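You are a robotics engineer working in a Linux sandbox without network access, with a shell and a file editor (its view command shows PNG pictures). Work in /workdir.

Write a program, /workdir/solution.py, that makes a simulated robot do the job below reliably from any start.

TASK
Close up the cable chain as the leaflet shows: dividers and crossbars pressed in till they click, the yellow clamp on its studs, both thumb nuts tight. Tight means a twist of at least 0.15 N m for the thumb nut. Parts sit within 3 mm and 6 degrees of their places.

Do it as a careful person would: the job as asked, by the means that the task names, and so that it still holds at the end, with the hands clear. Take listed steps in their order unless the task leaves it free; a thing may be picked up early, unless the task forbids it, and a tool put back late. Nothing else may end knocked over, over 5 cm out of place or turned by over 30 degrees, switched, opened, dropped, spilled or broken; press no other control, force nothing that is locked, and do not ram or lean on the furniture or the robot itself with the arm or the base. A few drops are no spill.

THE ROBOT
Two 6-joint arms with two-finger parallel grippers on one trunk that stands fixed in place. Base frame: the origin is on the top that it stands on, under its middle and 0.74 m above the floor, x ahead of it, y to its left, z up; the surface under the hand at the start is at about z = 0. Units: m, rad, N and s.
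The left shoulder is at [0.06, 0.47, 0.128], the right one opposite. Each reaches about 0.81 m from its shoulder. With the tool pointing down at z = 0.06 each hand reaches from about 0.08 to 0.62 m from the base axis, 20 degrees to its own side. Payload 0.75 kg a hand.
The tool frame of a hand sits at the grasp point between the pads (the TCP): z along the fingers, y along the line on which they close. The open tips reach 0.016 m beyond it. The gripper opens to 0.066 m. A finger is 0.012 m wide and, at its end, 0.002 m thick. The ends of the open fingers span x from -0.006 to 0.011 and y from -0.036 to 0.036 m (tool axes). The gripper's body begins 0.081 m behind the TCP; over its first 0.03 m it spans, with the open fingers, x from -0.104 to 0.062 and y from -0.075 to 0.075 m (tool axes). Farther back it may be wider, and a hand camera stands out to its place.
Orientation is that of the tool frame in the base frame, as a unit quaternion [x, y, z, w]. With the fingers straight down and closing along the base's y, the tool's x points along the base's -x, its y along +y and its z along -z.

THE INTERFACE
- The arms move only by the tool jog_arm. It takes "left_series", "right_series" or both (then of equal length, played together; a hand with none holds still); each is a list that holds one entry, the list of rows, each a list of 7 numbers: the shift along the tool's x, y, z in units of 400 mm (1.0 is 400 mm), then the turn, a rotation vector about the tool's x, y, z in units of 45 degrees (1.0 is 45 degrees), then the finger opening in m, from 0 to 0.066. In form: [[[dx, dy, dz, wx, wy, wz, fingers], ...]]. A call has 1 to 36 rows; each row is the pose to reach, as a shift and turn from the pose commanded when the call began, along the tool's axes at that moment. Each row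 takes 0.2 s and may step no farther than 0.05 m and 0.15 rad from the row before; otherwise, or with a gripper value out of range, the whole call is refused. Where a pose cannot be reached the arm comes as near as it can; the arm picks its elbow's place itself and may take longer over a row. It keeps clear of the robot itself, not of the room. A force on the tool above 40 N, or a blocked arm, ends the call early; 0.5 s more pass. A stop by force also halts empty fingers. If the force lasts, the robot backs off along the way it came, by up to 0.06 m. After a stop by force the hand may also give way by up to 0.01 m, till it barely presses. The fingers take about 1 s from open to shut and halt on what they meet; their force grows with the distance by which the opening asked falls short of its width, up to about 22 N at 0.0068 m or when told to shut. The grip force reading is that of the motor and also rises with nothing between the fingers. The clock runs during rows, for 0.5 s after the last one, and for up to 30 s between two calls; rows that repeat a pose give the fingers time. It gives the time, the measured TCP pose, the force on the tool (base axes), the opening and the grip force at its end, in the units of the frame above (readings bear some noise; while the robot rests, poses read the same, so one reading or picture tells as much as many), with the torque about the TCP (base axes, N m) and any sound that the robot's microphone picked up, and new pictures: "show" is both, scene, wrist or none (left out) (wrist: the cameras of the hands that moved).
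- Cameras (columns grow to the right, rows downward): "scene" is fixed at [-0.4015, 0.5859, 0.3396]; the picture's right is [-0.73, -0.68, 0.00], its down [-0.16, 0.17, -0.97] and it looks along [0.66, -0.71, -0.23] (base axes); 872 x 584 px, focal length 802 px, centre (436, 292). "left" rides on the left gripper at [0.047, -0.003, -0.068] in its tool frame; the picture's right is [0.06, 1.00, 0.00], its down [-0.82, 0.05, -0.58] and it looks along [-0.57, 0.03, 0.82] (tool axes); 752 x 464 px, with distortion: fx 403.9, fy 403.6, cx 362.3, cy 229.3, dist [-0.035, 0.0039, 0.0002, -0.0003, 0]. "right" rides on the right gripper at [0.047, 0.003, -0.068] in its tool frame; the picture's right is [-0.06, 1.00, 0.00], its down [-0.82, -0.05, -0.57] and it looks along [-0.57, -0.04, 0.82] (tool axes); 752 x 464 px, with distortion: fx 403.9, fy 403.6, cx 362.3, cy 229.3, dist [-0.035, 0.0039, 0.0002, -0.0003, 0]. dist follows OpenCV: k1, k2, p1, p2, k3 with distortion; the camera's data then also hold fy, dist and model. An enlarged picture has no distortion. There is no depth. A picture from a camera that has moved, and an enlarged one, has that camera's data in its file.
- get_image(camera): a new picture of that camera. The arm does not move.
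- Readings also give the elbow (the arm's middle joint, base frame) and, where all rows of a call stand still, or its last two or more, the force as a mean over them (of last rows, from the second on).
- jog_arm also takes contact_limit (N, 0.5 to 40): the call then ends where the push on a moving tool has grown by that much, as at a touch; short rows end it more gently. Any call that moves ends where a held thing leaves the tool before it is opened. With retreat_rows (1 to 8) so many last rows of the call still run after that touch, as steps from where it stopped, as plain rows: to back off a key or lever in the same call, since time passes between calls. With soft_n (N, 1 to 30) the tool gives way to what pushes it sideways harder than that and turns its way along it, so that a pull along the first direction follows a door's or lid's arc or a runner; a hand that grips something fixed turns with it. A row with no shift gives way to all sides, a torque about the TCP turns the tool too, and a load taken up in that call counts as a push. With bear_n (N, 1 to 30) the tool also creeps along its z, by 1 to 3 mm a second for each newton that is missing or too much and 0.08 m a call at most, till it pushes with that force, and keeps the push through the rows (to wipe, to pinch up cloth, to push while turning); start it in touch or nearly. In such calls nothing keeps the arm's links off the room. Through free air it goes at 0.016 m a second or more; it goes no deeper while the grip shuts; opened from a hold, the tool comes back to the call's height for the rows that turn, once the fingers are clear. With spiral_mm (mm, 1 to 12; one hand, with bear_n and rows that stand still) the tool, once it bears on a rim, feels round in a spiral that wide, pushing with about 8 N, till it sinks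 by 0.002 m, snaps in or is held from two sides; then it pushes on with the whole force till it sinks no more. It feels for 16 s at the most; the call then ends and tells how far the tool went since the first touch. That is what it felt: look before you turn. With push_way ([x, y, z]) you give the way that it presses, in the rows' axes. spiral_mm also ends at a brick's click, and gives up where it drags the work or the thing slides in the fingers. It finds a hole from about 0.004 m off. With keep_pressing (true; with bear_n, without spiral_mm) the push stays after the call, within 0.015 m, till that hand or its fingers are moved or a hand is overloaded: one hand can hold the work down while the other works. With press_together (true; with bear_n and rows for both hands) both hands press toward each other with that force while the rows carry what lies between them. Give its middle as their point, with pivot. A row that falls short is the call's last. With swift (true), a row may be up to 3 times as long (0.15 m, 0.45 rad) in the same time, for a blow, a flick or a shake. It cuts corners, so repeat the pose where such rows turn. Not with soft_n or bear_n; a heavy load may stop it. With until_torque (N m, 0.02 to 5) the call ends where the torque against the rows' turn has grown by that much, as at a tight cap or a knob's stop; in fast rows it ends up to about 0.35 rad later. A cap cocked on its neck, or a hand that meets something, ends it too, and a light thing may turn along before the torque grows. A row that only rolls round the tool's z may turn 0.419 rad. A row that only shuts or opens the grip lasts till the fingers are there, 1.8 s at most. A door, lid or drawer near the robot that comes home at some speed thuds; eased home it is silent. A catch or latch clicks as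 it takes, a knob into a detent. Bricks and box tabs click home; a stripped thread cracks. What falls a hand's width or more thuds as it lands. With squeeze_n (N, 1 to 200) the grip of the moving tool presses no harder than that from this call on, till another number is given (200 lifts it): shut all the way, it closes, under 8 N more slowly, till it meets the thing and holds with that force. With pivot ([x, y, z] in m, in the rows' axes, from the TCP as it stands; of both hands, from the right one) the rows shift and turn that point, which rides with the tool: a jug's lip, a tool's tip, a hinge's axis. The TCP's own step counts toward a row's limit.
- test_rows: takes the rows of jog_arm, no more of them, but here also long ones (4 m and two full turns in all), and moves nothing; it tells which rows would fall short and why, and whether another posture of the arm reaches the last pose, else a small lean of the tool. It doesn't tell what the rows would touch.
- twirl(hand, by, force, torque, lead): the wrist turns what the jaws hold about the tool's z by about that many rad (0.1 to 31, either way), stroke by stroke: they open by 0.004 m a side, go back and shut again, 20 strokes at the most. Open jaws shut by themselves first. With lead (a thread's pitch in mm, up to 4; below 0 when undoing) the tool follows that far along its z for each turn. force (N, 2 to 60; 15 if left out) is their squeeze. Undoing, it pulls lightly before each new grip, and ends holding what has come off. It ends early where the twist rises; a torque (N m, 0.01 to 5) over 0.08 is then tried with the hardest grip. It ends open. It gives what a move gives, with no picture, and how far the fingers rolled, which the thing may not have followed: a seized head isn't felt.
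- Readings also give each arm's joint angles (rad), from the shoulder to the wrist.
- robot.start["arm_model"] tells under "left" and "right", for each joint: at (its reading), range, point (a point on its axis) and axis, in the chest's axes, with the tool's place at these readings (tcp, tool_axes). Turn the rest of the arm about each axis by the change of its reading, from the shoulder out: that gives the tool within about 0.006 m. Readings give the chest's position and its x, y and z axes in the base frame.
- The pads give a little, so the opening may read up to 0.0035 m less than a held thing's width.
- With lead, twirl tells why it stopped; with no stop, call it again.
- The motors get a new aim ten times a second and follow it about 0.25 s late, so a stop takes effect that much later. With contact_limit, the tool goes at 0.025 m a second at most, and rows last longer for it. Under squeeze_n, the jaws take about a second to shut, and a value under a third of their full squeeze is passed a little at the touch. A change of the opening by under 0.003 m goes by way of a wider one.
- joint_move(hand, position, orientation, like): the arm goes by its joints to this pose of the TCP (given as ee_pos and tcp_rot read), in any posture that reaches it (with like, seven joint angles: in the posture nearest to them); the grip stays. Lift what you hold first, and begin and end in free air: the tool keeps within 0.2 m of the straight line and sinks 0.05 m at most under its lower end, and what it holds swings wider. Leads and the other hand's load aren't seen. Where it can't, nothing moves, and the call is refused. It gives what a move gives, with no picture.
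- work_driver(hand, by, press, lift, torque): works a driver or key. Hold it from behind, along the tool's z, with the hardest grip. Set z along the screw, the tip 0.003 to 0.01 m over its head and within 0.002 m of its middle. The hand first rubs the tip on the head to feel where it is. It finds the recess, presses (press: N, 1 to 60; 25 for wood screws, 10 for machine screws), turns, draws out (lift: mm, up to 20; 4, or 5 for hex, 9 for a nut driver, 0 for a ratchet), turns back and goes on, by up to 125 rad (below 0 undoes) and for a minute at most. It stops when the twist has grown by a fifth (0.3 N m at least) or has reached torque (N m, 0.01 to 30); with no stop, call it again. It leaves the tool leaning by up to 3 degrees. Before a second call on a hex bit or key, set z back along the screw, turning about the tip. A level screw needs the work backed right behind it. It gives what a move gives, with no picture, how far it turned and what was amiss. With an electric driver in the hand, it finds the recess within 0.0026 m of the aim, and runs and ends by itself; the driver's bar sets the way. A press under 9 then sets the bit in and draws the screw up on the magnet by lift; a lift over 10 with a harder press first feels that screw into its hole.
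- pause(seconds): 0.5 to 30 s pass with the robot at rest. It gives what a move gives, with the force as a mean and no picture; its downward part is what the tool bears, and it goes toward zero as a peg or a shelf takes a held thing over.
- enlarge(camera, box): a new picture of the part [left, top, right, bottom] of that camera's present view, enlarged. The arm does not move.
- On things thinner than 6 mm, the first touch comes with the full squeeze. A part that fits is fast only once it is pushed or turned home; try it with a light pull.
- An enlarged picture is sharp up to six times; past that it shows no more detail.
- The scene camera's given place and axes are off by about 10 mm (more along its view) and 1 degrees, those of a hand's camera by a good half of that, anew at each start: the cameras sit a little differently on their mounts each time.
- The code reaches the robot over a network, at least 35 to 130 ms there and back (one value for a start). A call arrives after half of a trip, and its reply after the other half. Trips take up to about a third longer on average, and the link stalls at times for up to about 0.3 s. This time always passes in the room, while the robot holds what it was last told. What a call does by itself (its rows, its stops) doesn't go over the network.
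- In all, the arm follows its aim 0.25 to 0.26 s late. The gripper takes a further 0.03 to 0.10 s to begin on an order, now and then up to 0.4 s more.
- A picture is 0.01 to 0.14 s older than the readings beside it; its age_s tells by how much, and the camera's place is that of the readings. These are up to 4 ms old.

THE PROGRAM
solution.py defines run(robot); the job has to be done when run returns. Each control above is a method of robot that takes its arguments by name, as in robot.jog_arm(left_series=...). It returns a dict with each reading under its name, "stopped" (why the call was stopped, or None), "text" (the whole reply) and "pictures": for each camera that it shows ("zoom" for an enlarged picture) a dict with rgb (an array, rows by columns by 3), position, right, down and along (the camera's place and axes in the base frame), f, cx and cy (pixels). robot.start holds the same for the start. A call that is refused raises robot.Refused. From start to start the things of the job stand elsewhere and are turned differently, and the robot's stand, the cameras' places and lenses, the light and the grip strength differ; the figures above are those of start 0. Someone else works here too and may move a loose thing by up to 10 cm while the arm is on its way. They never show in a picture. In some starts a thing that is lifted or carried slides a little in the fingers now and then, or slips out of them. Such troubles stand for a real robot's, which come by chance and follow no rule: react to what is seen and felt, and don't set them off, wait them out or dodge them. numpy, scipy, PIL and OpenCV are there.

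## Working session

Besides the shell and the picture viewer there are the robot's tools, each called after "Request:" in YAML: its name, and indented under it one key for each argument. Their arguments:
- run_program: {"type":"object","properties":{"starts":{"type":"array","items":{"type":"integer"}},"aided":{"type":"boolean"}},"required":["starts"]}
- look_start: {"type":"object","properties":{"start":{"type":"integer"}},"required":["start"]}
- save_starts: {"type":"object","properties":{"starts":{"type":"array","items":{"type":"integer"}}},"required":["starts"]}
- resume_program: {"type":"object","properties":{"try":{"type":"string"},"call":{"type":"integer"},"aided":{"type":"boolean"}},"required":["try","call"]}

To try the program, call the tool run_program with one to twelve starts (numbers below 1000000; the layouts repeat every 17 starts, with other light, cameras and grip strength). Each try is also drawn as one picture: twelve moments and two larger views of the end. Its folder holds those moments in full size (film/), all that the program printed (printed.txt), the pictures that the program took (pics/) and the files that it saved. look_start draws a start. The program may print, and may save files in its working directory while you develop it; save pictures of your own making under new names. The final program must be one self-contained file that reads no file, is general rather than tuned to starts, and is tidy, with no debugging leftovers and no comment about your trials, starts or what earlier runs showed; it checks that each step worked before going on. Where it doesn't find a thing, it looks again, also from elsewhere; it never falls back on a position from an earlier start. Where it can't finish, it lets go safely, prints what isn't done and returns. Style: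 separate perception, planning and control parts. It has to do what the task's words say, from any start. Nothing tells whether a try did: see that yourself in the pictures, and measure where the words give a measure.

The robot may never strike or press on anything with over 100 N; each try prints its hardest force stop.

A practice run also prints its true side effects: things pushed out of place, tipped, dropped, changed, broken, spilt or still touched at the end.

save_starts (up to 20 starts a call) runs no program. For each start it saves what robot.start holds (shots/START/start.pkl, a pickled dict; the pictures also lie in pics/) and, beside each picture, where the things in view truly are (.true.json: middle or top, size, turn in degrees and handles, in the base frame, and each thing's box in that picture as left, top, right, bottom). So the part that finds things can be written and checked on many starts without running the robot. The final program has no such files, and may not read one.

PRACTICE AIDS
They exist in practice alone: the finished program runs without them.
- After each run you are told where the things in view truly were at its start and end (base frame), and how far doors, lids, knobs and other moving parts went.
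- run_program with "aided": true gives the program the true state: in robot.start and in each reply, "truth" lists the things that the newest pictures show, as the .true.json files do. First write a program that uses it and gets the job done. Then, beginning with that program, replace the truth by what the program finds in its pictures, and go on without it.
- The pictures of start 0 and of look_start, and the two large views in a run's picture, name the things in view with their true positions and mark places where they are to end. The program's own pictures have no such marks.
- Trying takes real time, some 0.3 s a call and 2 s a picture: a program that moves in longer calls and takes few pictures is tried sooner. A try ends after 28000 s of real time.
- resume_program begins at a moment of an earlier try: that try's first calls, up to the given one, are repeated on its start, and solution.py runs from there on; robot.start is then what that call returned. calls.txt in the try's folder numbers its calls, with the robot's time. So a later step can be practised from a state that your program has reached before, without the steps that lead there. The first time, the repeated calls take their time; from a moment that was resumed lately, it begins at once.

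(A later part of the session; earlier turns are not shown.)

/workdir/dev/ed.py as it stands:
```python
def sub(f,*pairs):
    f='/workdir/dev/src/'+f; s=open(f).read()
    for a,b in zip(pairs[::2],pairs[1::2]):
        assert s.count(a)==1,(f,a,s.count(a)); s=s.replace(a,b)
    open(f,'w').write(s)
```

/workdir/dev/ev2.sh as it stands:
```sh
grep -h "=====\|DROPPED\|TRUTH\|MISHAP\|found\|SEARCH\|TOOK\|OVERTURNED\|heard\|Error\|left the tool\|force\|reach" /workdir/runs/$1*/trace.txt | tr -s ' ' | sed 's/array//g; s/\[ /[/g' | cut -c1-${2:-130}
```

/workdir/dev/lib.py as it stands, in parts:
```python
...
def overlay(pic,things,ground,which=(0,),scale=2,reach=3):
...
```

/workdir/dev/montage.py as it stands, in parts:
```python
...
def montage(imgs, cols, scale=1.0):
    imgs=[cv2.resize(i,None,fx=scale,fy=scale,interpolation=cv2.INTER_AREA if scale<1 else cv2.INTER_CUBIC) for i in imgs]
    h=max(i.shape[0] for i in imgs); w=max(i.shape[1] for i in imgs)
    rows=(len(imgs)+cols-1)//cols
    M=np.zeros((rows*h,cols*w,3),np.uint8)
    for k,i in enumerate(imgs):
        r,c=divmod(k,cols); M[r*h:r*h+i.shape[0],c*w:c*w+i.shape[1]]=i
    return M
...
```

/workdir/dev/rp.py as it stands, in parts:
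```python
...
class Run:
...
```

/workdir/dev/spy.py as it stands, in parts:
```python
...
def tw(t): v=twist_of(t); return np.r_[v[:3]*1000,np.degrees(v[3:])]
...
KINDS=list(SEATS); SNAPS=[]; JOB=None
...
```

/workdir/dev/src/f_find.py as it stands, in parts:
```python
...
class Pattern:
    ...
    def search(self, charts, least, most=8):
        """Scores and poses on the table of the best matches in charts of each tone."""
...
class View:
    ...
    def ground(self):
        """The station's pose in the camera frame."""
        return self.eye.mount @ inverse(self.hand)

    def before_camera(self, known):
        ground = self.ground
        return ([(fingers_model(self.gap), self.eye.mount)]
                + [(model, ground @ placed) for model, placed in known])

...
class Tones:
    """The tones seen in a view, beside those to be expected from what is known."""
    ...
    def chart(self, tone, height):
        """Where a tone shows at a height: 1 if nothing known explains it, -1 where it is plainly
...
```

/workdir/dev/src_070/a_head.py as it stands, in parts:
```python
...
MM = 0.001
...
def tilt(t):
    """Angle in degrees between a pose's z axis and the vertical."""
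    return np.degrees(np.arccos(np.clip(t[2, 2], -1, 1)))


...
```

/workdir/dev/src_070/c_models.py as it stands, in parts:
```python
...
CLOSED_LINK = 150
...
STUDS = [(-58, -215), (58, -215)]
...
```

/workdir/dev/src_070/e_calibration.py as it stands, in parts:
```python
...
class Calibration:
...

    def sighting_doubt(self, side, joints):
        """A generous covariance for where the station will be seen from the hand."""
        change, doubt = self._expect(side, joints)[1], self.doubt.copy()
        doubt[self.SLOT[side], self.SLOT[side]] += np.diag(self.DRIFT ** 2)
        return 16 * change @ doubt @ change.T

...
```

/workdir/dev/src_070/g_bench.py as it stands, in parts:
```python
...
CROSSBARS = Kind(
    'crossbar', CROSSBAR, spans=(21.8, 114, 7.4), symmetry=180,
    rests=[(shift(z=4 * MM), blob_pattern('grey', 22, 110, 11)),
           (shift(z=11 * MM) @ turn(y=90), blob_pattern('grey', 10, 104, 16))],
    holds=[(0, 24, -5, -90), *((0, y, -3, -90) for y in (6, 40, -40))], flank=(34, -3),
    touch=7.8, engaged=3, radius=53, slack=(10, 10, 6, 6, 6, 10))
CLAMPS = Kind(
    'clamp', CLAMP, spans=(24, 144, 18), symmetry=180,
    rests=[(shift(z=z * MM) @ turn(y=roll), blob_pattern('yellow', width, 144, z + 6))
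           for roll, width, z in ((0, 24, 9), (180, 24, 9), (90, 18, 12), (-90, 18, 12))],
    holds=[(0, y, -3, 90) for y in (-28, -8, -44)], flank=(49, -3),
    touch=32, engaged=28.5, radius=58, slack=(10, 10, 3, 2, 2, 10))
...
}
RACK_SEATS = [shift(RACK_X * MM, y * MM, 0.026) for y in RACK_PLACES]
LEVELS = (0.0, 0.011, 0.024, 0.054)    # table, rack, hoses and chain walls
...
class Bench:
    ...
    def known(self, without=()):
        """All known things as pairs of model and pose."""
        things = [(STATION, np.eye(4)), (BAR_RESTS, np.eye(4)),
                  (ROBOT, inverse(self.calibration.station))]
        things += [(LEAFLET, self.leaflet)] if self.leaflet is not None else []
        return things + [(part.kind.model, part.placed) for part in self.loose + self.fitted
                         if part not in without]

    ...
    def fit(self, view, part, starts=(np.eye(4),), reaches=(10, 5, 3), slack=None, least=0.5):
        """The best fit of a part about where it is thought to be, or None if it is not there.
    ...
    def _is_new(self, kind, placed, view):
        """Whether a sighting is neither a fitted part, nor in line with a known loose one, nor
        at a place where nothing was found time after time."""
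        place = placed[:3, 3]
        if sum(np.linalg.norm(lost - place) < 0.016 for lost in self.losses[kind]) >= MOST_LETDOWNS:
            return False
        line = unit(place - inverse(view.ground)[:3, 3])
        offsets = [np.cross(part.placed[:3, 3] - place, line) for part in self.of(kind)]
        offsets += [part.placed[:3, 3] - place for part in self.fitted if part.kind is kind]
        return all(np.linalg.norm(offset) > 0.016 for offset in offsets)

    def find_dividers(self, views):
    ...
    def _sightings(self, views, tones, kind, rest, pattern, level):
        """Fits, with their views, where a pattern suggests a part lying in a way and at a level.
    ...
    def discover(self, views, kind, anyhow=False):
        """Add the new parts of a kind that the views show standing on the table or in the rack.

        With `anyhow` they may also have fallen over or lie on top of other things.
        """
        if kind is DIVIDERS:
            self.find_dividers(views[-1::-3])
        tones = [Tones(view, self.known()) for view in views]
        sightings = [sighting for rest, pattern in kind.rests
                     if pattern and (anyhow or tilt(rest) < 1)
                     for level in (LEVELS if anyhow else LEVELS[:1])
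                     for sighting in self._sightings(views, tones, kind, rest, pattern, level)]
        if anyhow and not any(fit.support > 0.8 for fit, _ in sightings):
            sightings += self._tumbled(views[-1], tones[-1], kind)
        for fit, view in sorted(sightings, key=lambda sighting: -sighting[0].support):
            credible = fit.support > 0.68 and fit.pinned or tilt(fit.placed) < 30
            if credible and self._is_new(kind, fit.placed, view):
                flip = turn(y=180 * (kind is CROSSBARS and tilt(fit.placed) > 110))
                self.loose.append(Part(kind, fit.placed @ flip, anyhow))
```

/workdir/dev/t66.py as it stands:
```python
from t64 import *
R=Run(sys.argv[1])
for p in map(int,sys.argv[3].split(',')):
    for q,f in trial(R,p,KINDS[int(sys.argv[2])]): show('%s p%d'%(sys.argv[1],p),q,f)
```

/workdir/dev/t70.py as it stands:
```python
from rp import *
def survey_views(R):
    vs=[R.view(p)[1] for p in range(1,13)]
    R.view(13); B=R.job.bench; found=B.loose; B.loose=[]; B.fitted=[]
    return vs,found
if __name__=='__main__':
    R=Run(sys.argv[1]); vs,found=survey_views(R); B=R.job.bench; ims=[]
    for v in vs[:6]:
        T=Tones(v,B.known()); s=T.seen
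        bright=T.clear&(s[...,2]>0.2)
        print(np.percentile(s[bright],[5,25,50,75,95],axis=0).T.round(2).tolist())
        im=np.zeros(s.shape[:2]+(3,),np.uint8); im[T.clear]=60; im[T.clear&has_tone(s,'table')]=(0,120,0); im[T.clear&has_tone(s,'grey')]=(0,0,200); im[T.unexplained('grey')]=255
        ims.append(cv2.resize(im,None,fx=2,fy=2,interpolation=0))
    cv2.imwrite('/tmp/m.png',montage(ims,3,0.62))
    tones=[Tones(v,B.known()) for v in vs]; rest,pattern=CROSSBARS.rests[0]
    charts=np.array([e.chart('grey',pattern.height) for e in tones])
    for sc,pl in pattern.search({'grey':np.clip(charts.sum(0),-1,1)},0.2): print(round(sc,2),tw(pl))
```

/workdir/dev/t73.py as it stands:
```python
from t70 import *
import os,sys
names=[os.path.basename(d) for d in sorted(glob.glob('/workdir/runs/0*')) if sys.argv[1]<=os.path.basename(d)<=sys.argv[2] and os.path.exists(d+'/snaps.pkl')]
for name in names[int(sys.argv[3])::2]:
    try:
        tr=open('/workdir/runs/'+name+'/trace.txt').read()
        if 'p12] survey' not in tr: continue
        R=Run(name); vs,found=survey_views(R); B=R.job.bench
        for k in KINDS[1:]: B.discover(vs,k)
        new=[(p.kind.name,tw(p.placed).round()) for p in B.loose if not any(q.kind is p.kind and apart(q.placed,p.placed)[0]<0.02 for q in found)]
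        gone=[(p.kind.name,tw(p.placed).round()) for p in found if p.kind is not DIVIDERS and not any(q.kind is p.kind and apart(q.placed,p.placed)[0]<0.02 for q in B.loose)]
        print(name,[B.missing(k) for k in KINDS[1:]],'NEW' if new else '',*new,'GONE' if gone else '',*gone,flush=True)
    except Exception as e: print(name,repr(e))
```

```bash
cd /workdir/dev; cat > t74.py <<'E'
from t70 import *
R=Run(sys.argv[1]); vs,found=survey_views(R); B=R.job.bench; kind=KINDS[int(sys.argv[2])]
tones=[Tones(v,B.known()) for v in vs]; ims=[]
for rest,pattern in kind.rests[:1]:
    charts=np.array([e.chart(kind.tone,pattern.height) for e in tones])
    for sc,pl in pattern.search({kind.tone:np.clip(charts.sum(0),-1,1)},0.2): print(round(sc,2),tw(pl))
    for f,v in B._sightings(vs,tones,kind,rest,pattern,0):
        print('sighting',vs.index(v)+1,tw(f.placed),f.support,f.count,f.pinned)
        ims.append(overlay(v.picture,[(kind.model,v.ground@f.placed)]+v.before_camera(B.known()),v.ground,which=(0,),scale=1))
cv2.imwrite('/tmp/m.png',montage(ims,2))
E
python3 t74.py 049_start220 2; grep -n "survey" -A9 ../runs/049_start220/trace.txt | cut -c1-160;  grep -n "STATION\b" -A42 src/c_models.py | head -90
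```

```text
0.99 [ 137.5 -377.5    0.     0.     0.    20. ]
0.33 [   2.5 -215.     0.     0.     0.   -90. ]
0.21 [-340.   212.5    0.     0.     0.    10. ]
sighting 10 [ 140.19 -375.63   10.27    0.2    -1.21   20.08] 0.975481600464206 184 True
sighting 11 [   1.61 -215.53    6.62   -0.84   -1.22  -90.21] 0.8630649001963695 91 True
25:[29 68s p12] survey [306.8  73.1  -0.7  -0.1   0.    0.2] [0, 0, 0, 0] leaflet [152.5 -67.5   0.    0.    0.    2. ] 
26-    crossbar [ -3.8 333.4   5.    0.2   0.   -1. ] 
27-    crossbar [-233.8  244.8    1.2    0.5    0.6   23.8] 
28-    crossbar [117.7 291.8   3.6   1.7   2.6 -12.2] 
29-    crossbar [-65.4 328.5   4.6   0.6  -1.1   1.1] 
30-    crossbar [-105.8  330.9    6.5   -1.9   -2.3   -0.3] 
31-    clamp [ 140.4 -375.6   10.3    0.3   -1.1   20.1] 
32-    thumb nut [  66.6 -311.4    7.7   -0.2   -0.2    7.9] 
33-    thumb nut [  88.5 -101.9    6.7    0.2   -0.2   -5.1]
34-[29 68s p12] ===== divider [17. 90. 23.]
64:STATION = station_model()
65-BAR_RESTS = Model([box('wood', (-185, 75), around(y, 16), (0, 8)) for y in (300, 360)])
66-FINGERTIP = np.array([2.5, 0, 16]) * MM
67-
68-# Each loose part has its frame in its middle, with z up when it is fitted.
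69-DIVIDER = Model([
70-    prism('orange', [(-13, -15), (13, -15), (13, 19), (10, 22), (-10, 22), (-13, 19)], 1, -2, 2),
71-    box('orange', (-7, 7), (-2, 2), (-22, -15))])
72-CROSSBAR = Model([box('grey', (-10.9, 10.9), (-49, 49), (-3.7, 3.7)),
73-                  box('grey', (-7.1, 7.1), (49, 57), (-3.8, 3.8)),
74-                  box('grey', (-7.1, 7.1), (-57, -49), (-3.8, 3.8))])
75-CLAMP = Model([box('yellow', (-12, 12), (-72, 72), (0, 9))]
76-              + [box('yellow', (-12, 12), y, (-9, 0))
77-                 for y in ((-72, -42.4), (-25.6, -8.4), (8.4, 25.6), (42.4, 72))]
78-              + [rod('bore', (0, y), 3.55, 2, 8, 9.01, 16) for y in (-58, 58)])
79-NUT = Model([rod('nut', (0, 0), 12.05, 2, -3, 8, 12), rod('brass', (0, 0), 9.1, 2, -8, -3, 12),
80-             rod('hole', (0, 0), 3.3, 2, 7, 8.01, 12)])
81-
82-# The leaflet is a folded card with its frame in the middle of its front foot.
83-LEAFLET = Model([prism('paper', [(0, 0), (193, 0), (128, 265)], 1, -210, 210)])
84-
85-# The fixed parts of the robot, in the base frame.
86-ROBOT = Model([rod('unknown', (0, 0), 47, 2, 0, 45, 12), rod('unknown', (0, 0), 36, 2, 0, 100, 12),
87-               prism('unknown', [(-20, 90), (20, 90), (-130, 500), (-170, 500)], 1, -20, 20)]
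88-              + [rod('unknown', (60, y), radius, 2, 0, top, 12) for y in (-470, 470)
89-                 for radius, top in ((108, 15), (56, 170))])
90-
91-SIDES = ('left', 'right')
92-MOVING_JOINTS = [0, 1, 3, 4, 5, 6]
93-DOWN = np.diag([-1.0, 1.0, -1.0, 1.0])
94-WIDE_OPEN = 0.066
95-
96-
97-class Kinematics:
98-    """An arm's chain of joints as the robot describes it."""
99-
100-    def __init__(self, description, chest):
101-        self.rest, self.limits, points, axes = (np.array(description[key])[MOVING_JOINTS]
102-                                                for key in ('at', 'range', 'point', 'axis'))
103-        self.points, self.axes = points + chest, unit(axes)
104-        self.skews = np.cross(np.eye(3), self.axes[:, None])
105-        tool = Rotation.from_matrix(np.array(description['tool_axes']).T)
106-        self.tool = pose(np.add(description['tcp'], chest), tool.as_rotvec())
```

View /tmp/m.png

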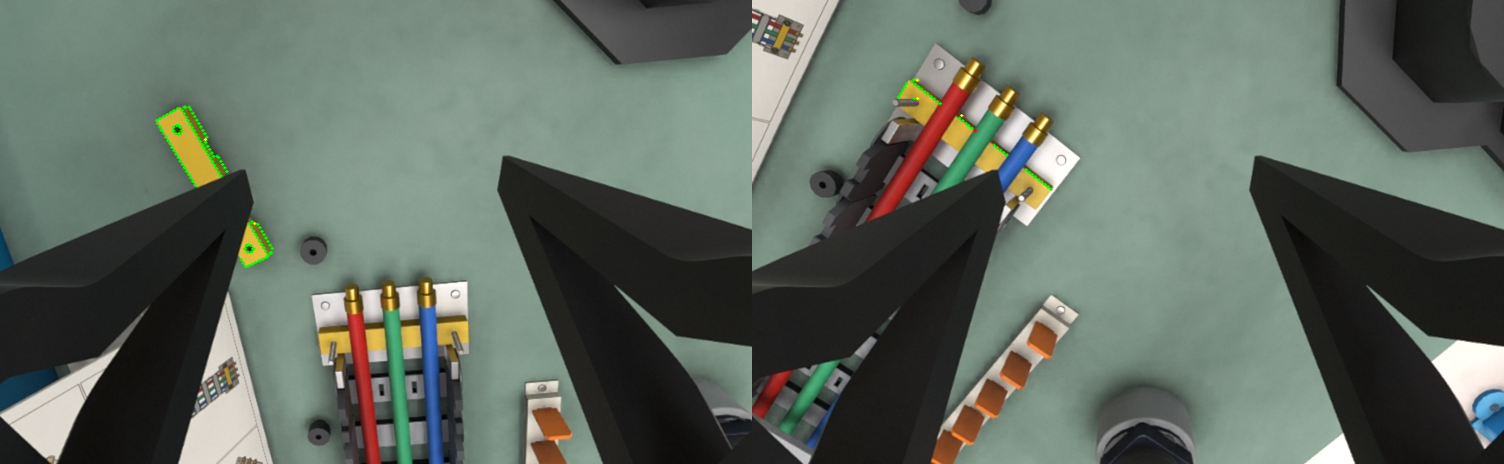

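```bash
cd /workdir/dev; sed -n 20,64p src/c_models.py; grep -n "def clearance" -A28 src/*.py; grep -n "def distance" -A16 src/b_solid.py
```

```text
        for t in (-1, 1):
            tooth = np.array([(7.5, 46), (25.2, 46), (19.5, 54), (8.5, 54), (7.5, 53)]) * (t, 1)
            solids.append(prism('plate', tooth + (y, 0), 0, s * 50, s * 57))
        solids.append(rod('plate', (y - PITCH / 2, 25), 21, 0, s * 57, s * 58.8))
        solids.append(rod('pin', (y - PITCH / 2, 25), 6, 0, s * 58.8, s * 60, 12))
    return solids


def station_model():
    solids = [solid for y in (CLOSED_LINK, *OPEN_LINKS) for solid in link_solids(y)]
    solids += [box('hole', around(x, 5.1), around(y, 15), (7, 8.01)) for x, y in SLOTS]
    solids += [box('stud', around(RACK_X, 15), around(y, 5.1), (RACK_TOP - 1, RACK_TOP + 0.01))
               for y in RACK_PLACES]
    for colour, x in (('blue', -34), ('green', 0), ('red', 34)):
        solids.append(rod(colour, (x, 16), 8, 1, -250, 200))
        for y, s in ((200, 1), (-250, -1)):
            solids.append(rod('brass', (x, 16), 8.8, 1, y, y + s * 12))
            solids.append(rod('brass', (x, 16), 6.3, 1, y + s * 12, y + s * 24))
    for s, stud in zip((-1, 1), STUDS):
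        solids += [rod('stud', stud, 3, 2, 15.6, 47.6, 12),
                   box('steel', (s * 57, s * 74.5), around(CLOSED_LINK, 29), (0, 4.4)),
                   box('steel', (s * 50.3, s * 56.5), (-200, -181), (3, 39.7)),
                   box('grey', (s * 49, s * 57), around(CLOSED_LINK, 14.2), (46, 53.6))]
    return Model(solids + [
        box('grey', (-49, 49), around(CLOSED_LINK, 21.8), (46.4, 53.6)),
        box('yellow', (-72, 72), around(-215, 24), (3, 15.6)),
        box('steel', (-75, 75), (-262, -181), (0, 3)),
        box('rack', around(RACK_X, 34), (-125, 125), (3, RACK_TOP)),
        box('rack', around(RACK_X, 34), (-139, 139), (0, 3)),
        box('shade', (-50, 50), (-181, 165), (-1, 0.05))])


def fingers_model(gap):
    """Both fingers in the hand's frame at an opening in m."""
    half, solids = gap / 2 / MM, []
    for s in (-1, 1):
        tip = [(-2.55, 0, 16), (7.55, 0, 16), (7.55, 1.5, 16), (-2.55, 1.5, 16)]
        root = [(-22.9, 5.66, -40), (18.3, 5.66, -40), (18.3, 27.1, -40), (-22.9, 27.1, -40)]
        solids.append(Solid('finger', *(np.add(ring, (0, half, 0)) * (1, s, 1)
                                        for ring in (tip, root))))
        solids.append(box('unknown', (-30, 22), (s * (half + 5), s * (half + 60)), (-47, -37)))
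    return Model(solids)


STATION = station_model()
src/b_solid.py:103:def clearance(points, things, enough):
src/b_solid.py-104-    """How near the points come to things given as pairs of model and pose, up to `enough`."""
src/b_solid.py-105-    return min((model.distance(carry(inverse(placed), points), enough) for model, placed in things),
src/b_solid.py-106-               default=enough)
src/b_solid.py-107-
src/b_solid.py-108-
94:    def distance(self, points, enough):
95-        """How near the points come to the model, up to `enough`; negative if one is inside."""
96-        near = points[np.all((points > self.low - enough) & (points < self.high + enough), 1)]
97-        if not len(near):
98-            return enough
99-        beyond = self.normals @ near.T - self.offsets[:, None]
100-        return min(enough, np.maximum.reduceat(beyond, self.first_face).min())
101-
102-
103-def clearance(points, things, enough):
104-    """How near the points come to things given as pairs of model and pose, up to `enough`."""
105-    return min((model.distance(carry(inverse(placed), points), enough) for model, placed in things),
106-               default=enough)
107-
108-
```

```bash
cd /workdir/dev; cat src/h_plan.py
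```

```text
# ======================================================================================
# Planning: grips, routes and viewpoints
# ======================================================================================

LEAN_COSTS = {0: 0.0, -10: 0.6, 10: 0.7, -20: 1.6, 20: 1.9, -30: 4.0, 30: 4.0}
MARGIN_COSTS = {6 * MM: 0.0, 3 * MM: 1.0, 1 * MM: 2.5}
STEEPEST_LEAN = 56
RELAY_COST = 2.5
DRAG_LENGTH = 0.025
RELEASE_MARGINS = (9 * MM, 6.5 * MM, 4.3 * MM)
TRAVEL_HEIGHT = 0.095
LANE_X = -0.08
NUT_FACET = np.pi / 6
STRAIGHT_ELBOW = 0.25
MEETING_POINT = (0.25, 0.0, 0.2)    # in the base frame

# Points on the gripper's body and camera, with some room to spare.
BODY = np.vstack([box('unknown', (-108, 66), (-78, 78), (-200, -79)).surface(20 * MM),
                  box('unknown', (25, 75), (-25, 25), (-80, -55)).surface(12 * MM)])


@functools.cache
def hull(opening):
    """Points on the outside of the hand at an opening in m."""
    side = opening / 2 / MM + 32
    fingers = np.vstack([s.surface(3 * MM) for s in fingers_model(opening).solids[::2]])
    carriers = box('unknown', (-28, 22), (-side, side), (-80, -41)).surface(12 * MM)
    return np.vstack([fingers, carriers, BODY])


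def downward(x, y, z, yaw, lean=0.0):
    """The hand with its fingertips at a point, leaning about the line on which they close."""
    return shift(x, y, z) @ turn(z=yaw) @ DOWN @ turn(y=lean) @ shift(*-FINGERTIP)


def raised(hand, height):
    """The hand moved up until its fingertips are at least at a height."""
    return shift(z=max(0.0, height - carry(hand, FINGERTIP)[2])) @ hand


def grips_of(kind, tilted):
    """The poses that a part may have in the hand, with their costs, the cheapest first."""
    holds = [(0.9 * rank + cost, (*hold, lean))
             for rank, hold in enumerate(kind.holds) for lean, cost in LEAN_COSTS.items()]
    holds += [(8 + 0.3 * rank, hold) for rank, hold in enumerate(kind.tilted) if tilted]
    return [(cost, inverse(downward(x * MM, y * MM, z * MM, yaw, lean)))
            for cost, (x, y, z, yaw, lean) in sorted(holds)]


def flank_grips(kind):
    """The same for taking a long part near an end when it lies on its side or upside down."""
    y, z = np.multiply(kind.flank, MM)
    return [(cost, inverse(turn(y=roll) @ downward(0, s * y, z, 90, lean)))
            for lean, cost in LEAN_COSTS.items() for s in (1, -1) for roll in (90, -90, 180)]


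def turns_of(kind):
    return [turn(z=angle) for angle in range(0, 360, kind.symmetry)]


def cheapest(options):
    """The option whose first entry is the least."""
    return min(options, key=lambda option: option[0])


def overlap(part, hand):
    """How far below a part's top the lowest corner of the fingertips lies."""
    return part.top - carry(hand, FINGERTIP)[2] + 5 * MM * abs(hand[2, 0])


class Transfer:
    """How an arm is to take a part and where it is to put it.

    `grip` is the part's pose in the hand once it is `turned` into a pose that looks the same.
    """

    def __init__(self, cost, arm, part, grip, turned, margin, goal):
        self.cost, self.arm, self.part, self.grip = cost, arm, part, grip
        self.turned, self.margin, self.goal = turned, margin, goal
        self.width, self.final = part.kind.width(grip), True

    @property
    def grasp(self):
        return self.part.placed @ self.turned @ inverse(self.grip)


class Planner:
    """Chooses arms, grips and ways by what they cost in reach and in room for the hand."""

    def __init__(self, bench, arms):
        self.bench, self.arms = bench, arms

    @staticmethod
    def strain(arm, hand):
        """What it costs an arm to work at a pose and just above it."""
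        if tilt(hand @ DOWN) > STEEPEST_LEAN:
            return NEVER
        cost = 0.0
        for height in (0.025, 0.0):
            joints = arm.posture(shift(z=height) @ hand)
            if joints is None or joints[2] < STRAIGHT_ELBOW:
                return NEVER
            cost = max(cost, 10 * max(0.0, 0.6 - joints[2]) + 5 * max(0.0, abs(joints[5]) - 2.6)
                       + 3 * max(0.0, joints[2] - 2.45))
        return cost

    def crowding(self, hand, opening, without=(), wanted=4 * MM):
        """What it costs that the hand comes close to other things than the given parts.

        The fingertips may land on the table, and on the rests if those parts lie on them.
        """
        points = carry(hand, hull(opening))
        floor = min((part.bottom for part in without), default=0.0)
        things = [thing for thing in self.bench.known(without)
                  if thing[0] is not BAR_RESTS or floor < BAR_RESTS.high[2] / 2]
        room = clearance(points, things, wanted)
        blocked = room < -1.5 * MM or points[:, 2].min() < min(floor, 0.0) - 3 * MM
        return NEVER if blocked else 3 * (1 - room / wanted) ** 2

    def release_opening(self, hand, part, width):
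        """The widest opening that there is room for when a part is let go of."""
        openings = [width + 2 * margin for margin in RELEASE_MARGINS]
        return min(openings, key=lambda opening: self.crowding(hand, opening, [part], 1.5 * MM))

    def _taking(self, arm, grip, part, bound):
        """The cost, turn and finger margin of the best way to take a part with a grip.

        Beside a thin part the fingers have to stay close, to land on what it lies on.
        """
        best = bound, None, None
        for turned in turns_of(part.kind):
            hand = part.placed @ turned @ inverse(grip)
            cost = self.strain(arm, hand) + 0.1 * apart(hand, arm.hand)[1] / 180
            cost += 1.5 * sum(distance < 8 * MM and angle < 8
                              for distance, angle in (apart(hand, h) for h in part.failed_holds))
            option, thin = best, overlap(part, hand) <= 4.5 * MM
            for margin, narrowness in MARGIN_COSTS.items():
                if cost + narrowness < option[0] and (margin < 4 * MM or not thin):
                    crowding = self.crowding(hand, part.kind.width(grip) + 2 * margin, [part])
                    option = cheapest([option, (cost + narrowness + crowding, turned, margin)])
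            if option is not best and not arm.meets_itself(hand):
                best = option
        return best

    def putting(self, arm, grip, kind, places, parts=(), height=0.0):
        """The cost and pose of the best way to bring a part to one of some places with a grip.

        The camera should face the middle of the station, as that is what it steers by.
        """
        best, opening = (NEVER, None), kind.width(grip) + 2 * RELEASE_MARGINS[-1]
        for (rank, place), turned in itertools.product(enumerate(places), turns_of(kind)):
            hand = shift(z=height) @ place @ turned @ inverse(grip)
            cost = 0.3 * rank + 0.15 - 0.15 * unit(hand[:2, 3]) @ hand[:2, 0]
            if cost < best[0]:
                cost += self.strain(arm, hand)
            if cost < best[0]:
                cost += self.crowding(hand, opening, parts, 2 * MM)
                best = cheapest([best, (cost, place @ turned)])
        return best

    def transfer(self, parts, places, height=0.0, bound=NEVER, tilted=False):
        """The best way for one arm to bring one of the parts to one of the places, or None.

        The part is let go of at `height` above that place.
        """
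        best, kind = None, parts[0].kind
        for (grip_cost, grip), arm in itertools.product(grips_of(kind, tilted), self.arms):
            if grip_cost >= bound:
                break
            put_cost, goal = self.putting(arm, grip, kind, places, parts, height)
            for part in parts if goal is not None else ():
                cost = grip_cost + put_cost + apart(part.placed, goal)[0]
                if cost < bound:
                    take_cost, turned, margin = self._taking(arm, grip, part, bound - cost)
                    if turned is not None:
                        bound = cost + take_cost
                        best = Transfer(bound, arm, part, grip, turned, margin, goal)
        return best

    def spots(self, kind, rest=None):
        """Free places on the rack for a part, upright or lying, those best for both arms first."""
        if rest is None and kind is DIVIDERS:
            places = RACK_SEATS
        else:
            rest = turn(z=90 * (kind is CROSSBARS)) @ (kind.rests[0][0] if rest is None else rest)
            places = [shift(RACK_X * MM, y * MM, RACK_TOP * MM) @ rest for y in range(-88, 89, 44)]
        others = [(part.kind.model, part.placed) for part in self.bench.loose]
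        return sorted((place for place in places
                       if clearance(carry(place, kind.model.surface), others, 0.03) > 0.025),
                      key=lambda place: abs((self.bench.calibration.station @ place)[1, 3]))

    def set_aside(self, parts):
        """The best way to put one of the parts on the rack, as upright as can be, or None."""
        kind = parts[0].kind
        for rest in [None, *(rest for rest, _ in kind.rests if 45 < tilt(rest) < 135)]:
            if best := self.transfer(parts, self.spots(kind, rest), tilted=True):
                best.final = False
                return best
        return self.taking_overturned(parts)

    def taking_overturned(self, parts):
        """The best way to take a long part that does not lie upright, with no goal yet, or None."""
        best, kind = None, parts[0].kind
        for (grip_cost, grip), arm, part in itertools.product(
                flank_grips(kind) if kind.flank else (), self.arms, parts):
            bound = best.cost if best else NEVER
            cost, turned, margin = self._taking(arm, grip, part, bound - grip_cost)
            if turned is not None:
                best = Transfer(grip_cost + cost, arm, part, grip, turned, margin, None)
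                best.final = False
        return best

    def handover(self, giver, held, taker, kind):
        """For passing on a part with the pose `held` in the giver's hand: that hand's pose, the
        taker's pose relative to it, and the part's pose in the taker's hand."""
        meeting = inverse(self.bench.calibration.station) @ shift(*MEETING_POINT)
        grip, options = shift(z=-3 * MM) @ grips_of(kind, False)[0][1], []
        between = max((held @ turned @ inverse(grip) for turned in turns_of(kind)),
                      key=lambda between: np.linalg.norm(carry(between, FINGERTIP) - FINGERTIP))
        roll = tilt(between) / 2 * (-1 if giver.side == 'left' else 1)
        for yaw in (0, 180):
            hand = meeting @ turn(x=roll) @ downward(0, 0, 0, yaw)
            postures = giver.posture(hand), taker.posture(hand @ between)
            if tilt(hand @ between @ DOWN) < 115 and all(j is not None for j in postures):
                options.append((np.abs(postures)[:, 5].max(), hand))
        if not options:
            raise Mishap(f'the {kind.name} cannot be handed over')
        return cheapest(options)[1], between, grip

    def delivery(self, parts, seat):
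        """The next transfer on the way to a seat, straight there or to the rack first, or None."""
        kind = parts[0].kind
        height = kind.engaged if kind in (CLAMPS, NUTS) else 0.0
        best = self.transfer(parts, [seat], height)
        for spot in self.spots(kind)[:2]:
            bound = (best.cost if best else NEVER) - RELAY_COST
            onward = bound > 0 and self.transfer([Part(kind, spot)], [seat], height, bound)
            first = onward and self.transfer(parts, [spot], 0.0, bound - onward.cost)
            if first:
                best, first.final = first, False
                best.cost += onward.cost + RELAY_COST
        return best or self.set_aside(parts)

    def way_out(self, part):
        """The least shift along its length that draws a part from under the foot of an arm."""
        robot = [(ROBOT, inverse(self.bench.calibration.station))]
        points = carry(part.placed, part.kind.model.surface)
        ways = [s * length * MM * part.placed[:3, 1] * (1, 1, 0)
                for length in range(0, 85, 5) for s in (1, -1)]
        return max(ways, key=lambda way: clearance(points + way, robot, 9 * MM))

    def in_the_way(self, kind, seat):
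        """Loose parts of other kinds that filling a seat would shut in."""
        others = [part for other in SEATS if other is not kind
                  for part in self.bench.movable(other)]
        return [part for part in others if clearance(
            carry(part.placed, part.kind.model.surface), [(kind.model, seat)], 0.03) < 0.02]

    def touching(self, point, yaws, part, way=np.eye(4)):
        """The arm and pose with which shut fingertips best come down on a point of a part, and
        then go some way with it. None if there are none."""
        best = NEVER, None
        for (lean, cost), yaw, arm in itertools.product(LEAN_COSTS.items(), yaws, self.arms):
            hand = downward(*point, yaw, lean)
            cost += max(self.strain(arm, hand), self.strain(arm, way @ hand))
            cost += 0.3 * apart(hand, arm.hand)[1] / 180
            if cost < best[0]:
                cost += max(self.crowding(each, 0.0, [part]) for each in (hand, way @ hand))
                best = cheapest([best, (cost, (arm, hand))])
        return best[1]

    def freeing(self, part):
        """For dragging a hemmed-in part into the open: the arm, its pose, and the way to go."""
        points = carry(part.placed, part.kind.model.surface)
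        points, others = points[points[:, 2] > part.placed[2, 3]], self.bench.known([part])
        ways = DRAG_LENGTH * np.array([turn(z=yaw)[:3, 0] for yaw in range(0, 360, 30)])
        for way in sorted(ways, key=lambda way: -sum(clearance(points + share * way, others, 0.03)
                                                     for share in (0.3, 0.6, 1.0)))[:3]:
            top = (*part.placed[:2, 3], part.top)
            if touching := self.touching(top, range(0, 360, 45), part, shift(*way)):
                return *touching, shift(*way)
        raise Mishap(f'the {part.kind.name} is out of reach')

    def strokes(self, point):
        """For turning a nut with the fingertips at a point: the arm, its pose at the beginning
        of a stroke, and the longest stroke that keeps the hand clear of the leaflet."""
        def is_free(joints, hand):
            room = clearance(carry(hand, BODY), self.bench.known(), 0.01)
            return joints[2] > STRAIGHT_ELBOW and room > 2 * MM

        hands = [shift(*point) @ turn(z=yaw) @ DOWN @ shift(z=-FINGERTIP[2])
                 for yaw in range(0, 360, 15)]
        options = []
        for arm in self.arms:
            postures = sorted(((joints, hand) for hand in hands
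                               if (joints := arm.posture(hand)) is not None),
                              key=lambda posture: posture[0][5])
            for free, span in itertools.groupby(postures, lambda posture: is_free(*posture)):
                span = list(span)
                facets = min((len(span) - 1) // 2, 9)
                if free and facets:
                    joints, hand = span[(len(span) - 1 - 2 * facets) // 2]
                    stroke = facets * NUT_FACET
                    options.append((1 / stroke + max(0.0, 0.6 - joints[2]), arm, hand, stroke))
        if not options:
            raise Mishap('no arm can turn the nut')
        return cheapest(options)[1:]

    def lookout(self, point, preferred_yaw):
        """An arm and a pose from which its camera looks down on a point, or None."""
        options = []
        for arm, yaw, (lean, cost) in itertools.product(self.arms, range(0, 360, 45),
                                                        ((20, 0.0), (0, 0.5), (-20, 1.5))):
            hand = downward(0, 0, 0, yaw, lean)
            hand = shift(*(point - carry(hand, (-0.035, 0, 0.15)))) @ hand
            cost += self.strain(arm, hand) + abs(wrap(yaw - preferred_yaw)) / 90
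            if cost < NEVER and carry(hand, FINGERTIP)[2] > TRAVEL_HEIGHT:
                options.append((cost + self.crowding(hand, WIDE_OPEN, wanted=0.02), arm, hand))
        return next(((arm, hand) for cost, arm, hand in sorted(options, key=lambda each: each[0])
                     if cost < NEVER and not arm.meets_itself(hand)), None)

    @staticmethod
    def drawn_in(arm, hand):
        """The pose itself or, if that is too far, the next one toward the shoulder."""
        inward = unit((arm.shoulder - hand[:3, 3]) * (1, 1, 0))
        for pull in np.arange(0, 0.25, 0.01):
            joints = arm.posture(shift(*inward * pull) @ hand)
            if joints is not None and joints[2] > STRAIGHT_ELBOW:
                return shift(*inward * pull) @ hand
        raise Mishap(f'{arm.side} arm finds no way')

    def tall_things(self):
        return [thing for thing in self.bench.known() if thing[0] in (ROBOT, LEAFLET)]

    def viewpoint(self, arm, hand, back):
        """A pose drawn back toward the camera's side as far as there is room, for a better view."""
        way = back * unit(hand[:3, 0] * (1, 1, 0))
        hands = [self.drawn_in(arm, shift(*share * way) @ hand) for share in (1, 0.5, 0)]
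        return max(hands, key=lambda hand: clearance(carry(hand, BODY), self.tall_things(), 5 * MM))

    def route(self, arm, goal):
        """Poses that lead up, over everything on the bench and down to a goal.

        Where the straight way passes the leaflet or the robot too closely, it takes a lane
        between the two.
        """
        ends = [self.drawn_in(arm, raised(hand, TRAVEL_HEIGHT)) for hand in (arm.hand, goal)]
        tall = self.tall_things()
        wanted = min(clearance(carry(hand, BODY), tall, 0.017) for hand in ends) - 2 * MM
        options = []
        for by_lane in ((), (0,), (1,), (0, 1)):
            try:
                way = [ends[0], *(self.drawn_in(arm, shift(LANE_X - ends[k][0, 3]) @ ends[k])
                                  for k in by_lane), ends[1]]
            except Mishap:
                continue
            postures = [arm.posture(hand) for hand in way]
            room = min(clearance(carry(arm.hand_at(joints), BODY), tall, 0.02)
                       for a, b in zip(postures, postures[1:]) for joints in arm.line(a, b, 0.03))
            options.append((-room, way))
            if room >= wanted:
                break
        way = [arm.hand, *cheapest(options)[1]]
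        return [hand for before, hand in zip(way, way[1:])
                if not any(np.allclose(hand, other, atol=MM) for other in (before, goal))] + [goal]
```

```bash
cd /workdir/dev; cat > _e.py <<'E'
from ed import sub
sub('g_bench.py',
"""RACK_SEATS = [""",
"""# Fixed pieces of the station that look like loose parts: a closed link, the clamp's lower half.
LOOKALIKES = {CROSSBARS: [(0, CLOSED_LINK * MM, 0.05)], CLAMPS: [(0, STUDS[0][1] * MM, 0.005)]}
RACK_SEATS = [""",
"""        \"\"\"Whether a sighting is neither a fitted part, nor in line with a known loose one, nor
        at a place where nothing was found time after time.\"\"\"
""",
"""        \"\"\"Whether a sighting is neither a fixed or fitted part, nor in line with a known loose
        one, nor at a place where nothing was found time after time.\"\"\"
""",
"""        return all(np.linalg.norm(offset) > 0.016 for offset in offsets)
""",
"""        offsets += [fixed - place for fixed in LOOKALIKES.get(kind, ())]
        return all(np.linalg.norm(offset) > 0.016 for offset in offsets)
""",
"""        for fit, view in sorted(sightings, key=lambda sighting: -sighting[0].support):
            credible = fit.support > 0.68 and fit.pinned or tilt(fit.placed) < 30
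            if credible and self._is_new(kind, fit.placed, view):
""",
"""        for fit, view in sorted(sightings, key=lambda sighting: -sighting[0].support):
            credible = fit.support > 0.68 and fit.pinned or tilt(fit.placed) < 30
            if credible and self._is_new(kind, fit.placed, view):
""")
E
python3 _e.py; python3 build.py spy.py m1.py; python3 t73.py 049_start220 049_start220 0; python3 t66.py 070_start276 1 57,58,59,60,61,62,63,64,65,66,67,77; python3 pm.py 0.62 070_start276:67,68,77,78
```

```text
built 2590
049_start220 [0, 0, 0]  
070_start276 p77 crossbar [39. 52. 51.] tilt 59 sup 0.71 n 54 spread 4.0
```

View /tmp/m.png

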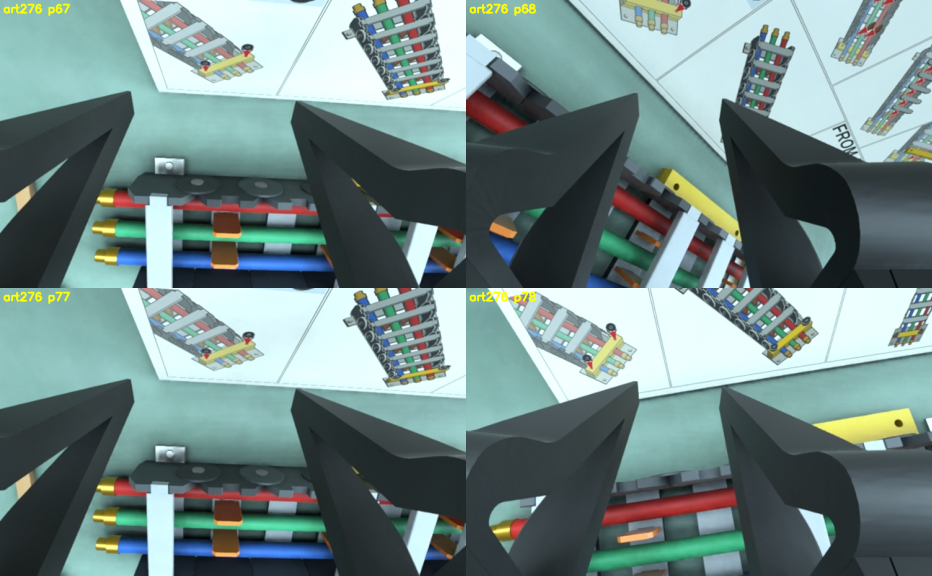

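```bash
cd /workdir/dev; ./ev2.sh 070_start271 | grep -v "snap\|=====" ; ./ev2.sh 070_start273 | grep -v "snap\|====="; cat src/i_arm.py
```

```text
[303 431s p59] ! left hand out of reach, approached as far as the arm can: row 4 (row 4: the arm would meet the robot's body; shor
[306 433s p60] ! left hand out of reach, approached as far as the arm can: row 1 (row 1: the arm would meet the robot's body; shor
[307 434s p60] MISHAP left arm is held up
[403 510s p72] MISHAP a thumb nut is not where it was
[407 515s p72] SEARCH thumb nut [64.5 -310.3 7.7]
[411 524s p74] found thumb nut [128.2 -293. 8.5 -0. -0. 7.6] tilt 0
[365 504s p71] MISHAP the crossbar does not go in


# ======================================================================================
# Control: moving a soft arm
# ======================================================================================

SHOULDER, WRIST_ROLL = np.eye(6)[[1, 5]]
TRIM_JOINTS = {(0, 4, 5): 1.0, (0, 3, 5): 0.7, (0, 2, 5): 0.3}    # and how finely they move


class Arm:
    """One arm's readings and moves. Its poses are true poses of the hand in the station's frame.

    Friction holds each joint until its command leads it by more than a band around a neutral
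    value; at the shoulder both grow with the hand's reach. `bias` is a running correction to the
    neutral values, and `command` an estimate of the last command.
    """

    NEUTRAL = np.array([0.0, 0.0037, -0.006, 0.0, -0.0006, 0.0])
    BAND = np.array([0.0024, 0.0057, 0.007, 0.002, 0.0033, 0.003])
    NEUTRAL_BY_REACH, BAND_BY_REACH = -0.058 * SHOULDER, 0.029 * SHOULDER
    BIAS_RANGE = np.array([0.01, 0.008, 0.012, 0.02, 0.016, 0.012])
    STIFFNESS = np.array([270.0, 225.0])

    def __init__(self, robot, side, calibration, ear):
        self.robot, self.side, self.calibration, self.ear = robot, side, calibration, ear
        self.kinematics = calibration.kinematics[side]
        self.opening = WIDE_OPEN
        self.bias = np.zeros(6)
        self.stopped = None
        self.read(robot.start)
        self.command = self.joints.copy()

    def read(self, reply):
        """Take over a reply; the joints are blended from the rounded pose and angles in it."""
        self.reply = reply
        angles = np.array(reply[self.side + '_joint angles'])[MOVING_JOINTS]
        tool, jacobian = self.kinematics.forward(angles)
        read = Rotation.from_quat(reply[self.side + '_tcp_rot']).as_rotvec()
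        miss = np.r_[reply[self.side + '_ee_pos'] - tool[:3, 3],
                     rotvec_of(pose(rotvec=read) @ inverse(tool))]
        weighted = jacobian.T * [100, 100, 100, 1, 1, 1]
        self.joints = angles + np.linalg.solve(weighted @ jacobian + np.eye(6), weighted @ miss)
        self.gap = reply[self.side + '_finger_gap']
        self.twist = -np.dot(reply[self.side + '_moment'], tool[:3, 2])
        self.ear.listen(reply)

    def hand_at(self, joints):
        return inverse(self.calibration.station) @ self.calibration.hand(self.side, joints)[0]

    @property
    def hand(self):
        return self.hand_at(self.joints)

    @property
    def fingertips(self):
        return carry(self.hand, FINGERTIP)

    @property
    def shoulder(self):
        return carry(inverse(self.calibration.station), self.kinematics.points[1])

    @property
    def folded(self):
        """Whether the hand is close to the arm's own foot, where the arm hardly gives way."""
        return self.joints[2] > 2.2

    @property
    def lag(self):
        return self.command - self.joints

    @property
    def has_drifted(self):
        """Whether the estimate of the command has strayed so far that the bias barely covers it."""
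        return np.any(np.abs(self.bias) > 0.7 * self.BIAS_RANGE)

    def posture(self, hand):
        """The joint readings at which the hand has this pose, or None if it is out of reach."""
        hand = self.calibration.station @ hand
        joints = self.calibration.joints(self.side, hand, self.kinematics.posture(hand))
        distance, angle = apart(self.calibration.hand(self.side, joints)[0], hand)
        limits = self.kinematics.limits
        inside = np.all((joints > limits[:, 0] + 0.08) & (joints < limits[:, 1] - 0.08))
        return joints if inside and joints[4] > 0.2 and distance < MM and angle < 0.5 else None

    def posture_near(self, hand, joints):
        """The joint readings next to the given ones that bring the hand closest to this pose."""
        return self.calibration.joints(self.side, self.calibration.station @ hand, joints)

    def levers(self, joints):
        """How far the hand sinks with each joint's turn."""
        return -self.kinematics.forward(joints)[1][2]

    def lead_for(self, way=0.0, share=1.0, joints=None):
        """The lead that moves each joint the given way, or that rests it where that is zero."""
        reach = self.levers(self.joints if joints is None else joints)[1]
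        return (self.NEUTRAL + self.NEUTRAL_BY_REACH * reach + self.bias
                + share * np.sign(way) * (self.BAND + self.BAND_BY_REACH * reach))

    def _learn_bias(self, change):
        self.bias = np.clip(self.bias + change, -self.BIAS_RANGE, self.BIAS_RANGE)

    def _rows(self, commands):
        """The commands with more put in between wherever a step is too long for one row."""
        rows, before = [], self.command
        for command in commands:
            distance, angle = apart(*(self.kinematics.forward(c)[0] for c in (before, command)))
            only_rolls = np.abs(command - before)[:5].max() < 1e-9
            count = 1 + int(max(distance / 0.049, angle / (23.5 if only_rolls else 8.4)))
            rows += list(np.linspace(before, command, count + 1)[1:])
            before = command
        return rows

    def _series(self, commands):
        """Joint commands as the rows that the robot takes."""
        back = inverse(self.kinematics.forward(self.command)[0])
        twists = [twist_of(back @ self.kinematics.forward(c)[0]) for c in commands]
        return {self.side + '_series': [[
            [*(t[:3] / 0.4).tolist(), *(t[3:] / (np.pi / 4)).tolist(), float(self.opening)]
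            for t in twists]]}

    def meets_itself(self, hand):
        """Whether the robot, to keep clear of itself, would refuse a pose or one next to it."""
        joints = self.posture(hand)
        if joints is None or joints[2] < 2.3:
            return False
        inward = unit((self.shoulder - hand[:3, 3]) * (1, 1, 0))
        joints = self.posture_near(shift(*(9 * inward - (0, 0, 4)) * MM) @ hand, joints)
        verdict = self.robot.test_rows(**self._series(np.linspace(self.command, joints, 4)[1:]))
        return bool(re.search('no clear posture|row 3: the arm would meet', verdict['text']))

    def _call(self, control, **arguments):
        try:
            self.read(control(**arguments))
        except self.robot.Refused as refusal:
            raise Mishap(f'{self.side} arm refused a move: {refusal}') from refusal

    def anchor(self):
        """Rest the arm where it is by an absolute command, so that the command is known exactly."""
        self.bias = np.zeros(6)
        self.command = self.joints + self.lead_for()
        tool = self.kinematics.forward(self.command)[0]
        self._call(self.robot.joint_move, hand=self.side, position=tool[:3, 3].tolist(),
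                   orientation=Rotation.from_matrix(tool[:3, :3]).as_quat().tolist(),
                   like=np.insert(self.joints, 2, 0.0).tolist())

    def play(self, commands, **options):
        """Run through joint commands, one a row. Tells whether they ran to their end."""
        commands = self._rows(commands)
        for first in range(0, len(commands), 36):
            part = commands[first:first + 36]
            self._call(self.robot.jog_arm, **self._series(part), **options)
            self.command, self.stopped = part[-1], self.reply['stopped']
            if self.stopped or 'out of reach' in self.reply['text']:
                self.anchor()
                break
        return not self.stopped

    def must_play(self, commands):
        if not self.play(commands):
            raise Mishap(f'{self.side} arm {self.stopped}')

    def line(self, start, end, step):
        """Postures that lead the tool in a straight line, starting and ending gently."""
        a, b = self.kinematics.forward(start)[0], self.kinematics.forward(end)[0]
        length = np.linalg.norm(b[:3, 3] - a[:3, 3])
        sweep = np.abs(end - start)
        rolling = max(sweep[3], abs(end[5] - start[5] - (end[0] - start[0])), sweep[5] - sweep[0])
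        count = int(np.ceil(1.25 * max(length / step, apart(a, b)[1] / 7.5, rolling / 0.14, 0.1)))
        postures = []
        for share in np.arange(1, count + 1) / count:
            share = 0.5 * share + 0.5 * share * share * (3 - 2 * share)
            joints = start + share * (end - start)
            target = self.kinematics.forward(joints)[0]
            target[:3, 3] = a[:3, 3] + share * (b[:3, 3] - a[:3, 3])
            postures.append(self.kinematics.solve(target, joints))
        return postures

    def move(self, *hands, step=0.045):
        """Go through free air in straight lines, leading each joint as its friction asks."""
        path, before = [self.joints], self.hand
        for hand in hands:
            distance, angle = apart(before, hand)
            close = distance < 0.03 and angle < 10
            goal = self.posture_near(hand, path[-1]) if close else self.posture(hand)
            if goal is None:
                raise Mishap(f'{self.side} arm cannot reach its goal')
            path += self.line(path[-1], goal, step)
            before = hand
        commands, way, held = [], np.zeros(6), self.joints
        for joints in path[1:]:
            moves = np.abs(joints - held) > 0.001
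            way, held = np.where(moves, joints - held, way), np.where(moves, joints, held)
            commands.append(joints + self.lead_for(way, joints=joints))
        self.must_play(commands + commands[-1:])
        if apart(self.hand, hands[-1])[0] > 0.025:
            raise Mishap(f'{self.side} arm is held up')
        steady = (path[-1] - path[-4:][0]) * np.sign(way) > 0.01
        self._learn_bias(0.35 * (self.lag - self.lead_for(way)) * steady)

    def grip(self, opening):
        self.opening = opening
        self.must_play([self.command])

    def relax(self, bearing=0.0):
        """Stop pushing, wherever the hand is. With `bearing` near 1 it is about to sink."""
        self.must_play([self.joints + self.lead_for(SHOULDER, bearing)])

    def unwind(self):
        """Turn back any joint that stands near the end of its range."""
        limits = self.kinematics.limits
        self.must_play([np.clip(self.command, limits[:, 0] + 0.15, limits[:, 1] - 0.15)])

    def landing(self, held, goal, radius):
        """How far from a goal a held frame would land if the shoulder alone lowered it.

        The third number is the turn about the vertical as an arc of the given radius. Also gives
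        how the three change with each joint.
        """
        hand, goal = self.calibration.station @ self.hand, self.calibration.station @ goal
        jacobian = self.kinematics.forward(self.joints)[1]
        rates = jacobian[:3] + np.cross(jacobian[3:].T, hand[:3, :3] @ held[:3, 3]).T
        fall = np.c_[np.eye(2), -rates[:2, 1] / rates[2, 1]]
        miss = np.r_[fall @ (hand @ held - goal)[:3, 3], rotvec_of(hand @ held @ inverse(goal))[2]]
        scale = np.array([1, 1, radius])
        return miss * scale, np.vstack([fall @ rates, jacobian[5]]) * scale[:, None]

    def aim(self, held, goal, radius, tolerance=0.5 * MM, tries=10):
        """Trim the three joints best fit for it until the held frame would land on the goal.

        The robot overlooks tiny changes of its command, so each trim comes with a nudge to the
        shoulder that stays within that joint's friction.
        """
        bias = self.bias
        for trim in range(tries):
            miss, rates = self.landing(held, goal, radius)
            if np.abs(miss).max() < tolerance * (1 + 0.06 * trim):
                return
            chosen = max(TRIM_JOINTS,
                         key=lambda three: TRIM_JOINTS[three] * abs(np.linalg.det(rates[:, three])))
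            way = np.zeros(6)
            way[list(chosen)] = -np.linalg.solve(rates[:, chosen], miss)
            way *= np.abs(way) * np.linalg.norm(rates, axis=0) > 0.7 * tolerance
            command = self.joints + 0.9 * way + self.lead_for(way, 0.7)
            self.must_play([command - 0.008 * SHOULDER, command])
            self._learn_bias(0.25 * (self.lag - self.lead_for(way, 0.7)) * (way != 0))
        self.bias = bias

    def sink(self, depth, force=0.0):
        """Lower the hand by the shoulder alone, and press with a force where it is held up."""
        levers = self.levers(self.joints)
        way = SHOULDER * max(depth, 0.3 * MM) / levers[1]
        start = self.joints + self.lead_for(way)
        way[1:3] += force * levers[1:3] / self.STIFFNESS
        self.must_play([start + way / 2, start + way])
        overshoot = max(0.0, self.lead_for(way)[1] - self.lag[1])
        self._learn_bias(-0.5 * overshoot * SHOULDER)

    def slide(self, way, force):
        """Shift the hand some way while it presses down with a force."""
        goal = self.posture_near(way @ self.hand, self.joints)
        lead = self.lead_for(goal - self.joints)
        lead[1:3] += force * self.levers(self.joints)[1:3] / self.STIFFNESS
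        self.must_play(np.linspace(self.joints, goal, 11) + lead)

    def roll(self, angle, pace=0.4, **options):
        """Turn the hand about its own axis, `pace` rad a row. Tells whether it got there."""
        count = max(1, int(np.ceil(abs(angle) / pace)))
        end = self.command + WRIST_ROLL * angle
        return self.play(np.linspace(self.command, end, count + 1)[1:], **options)
```

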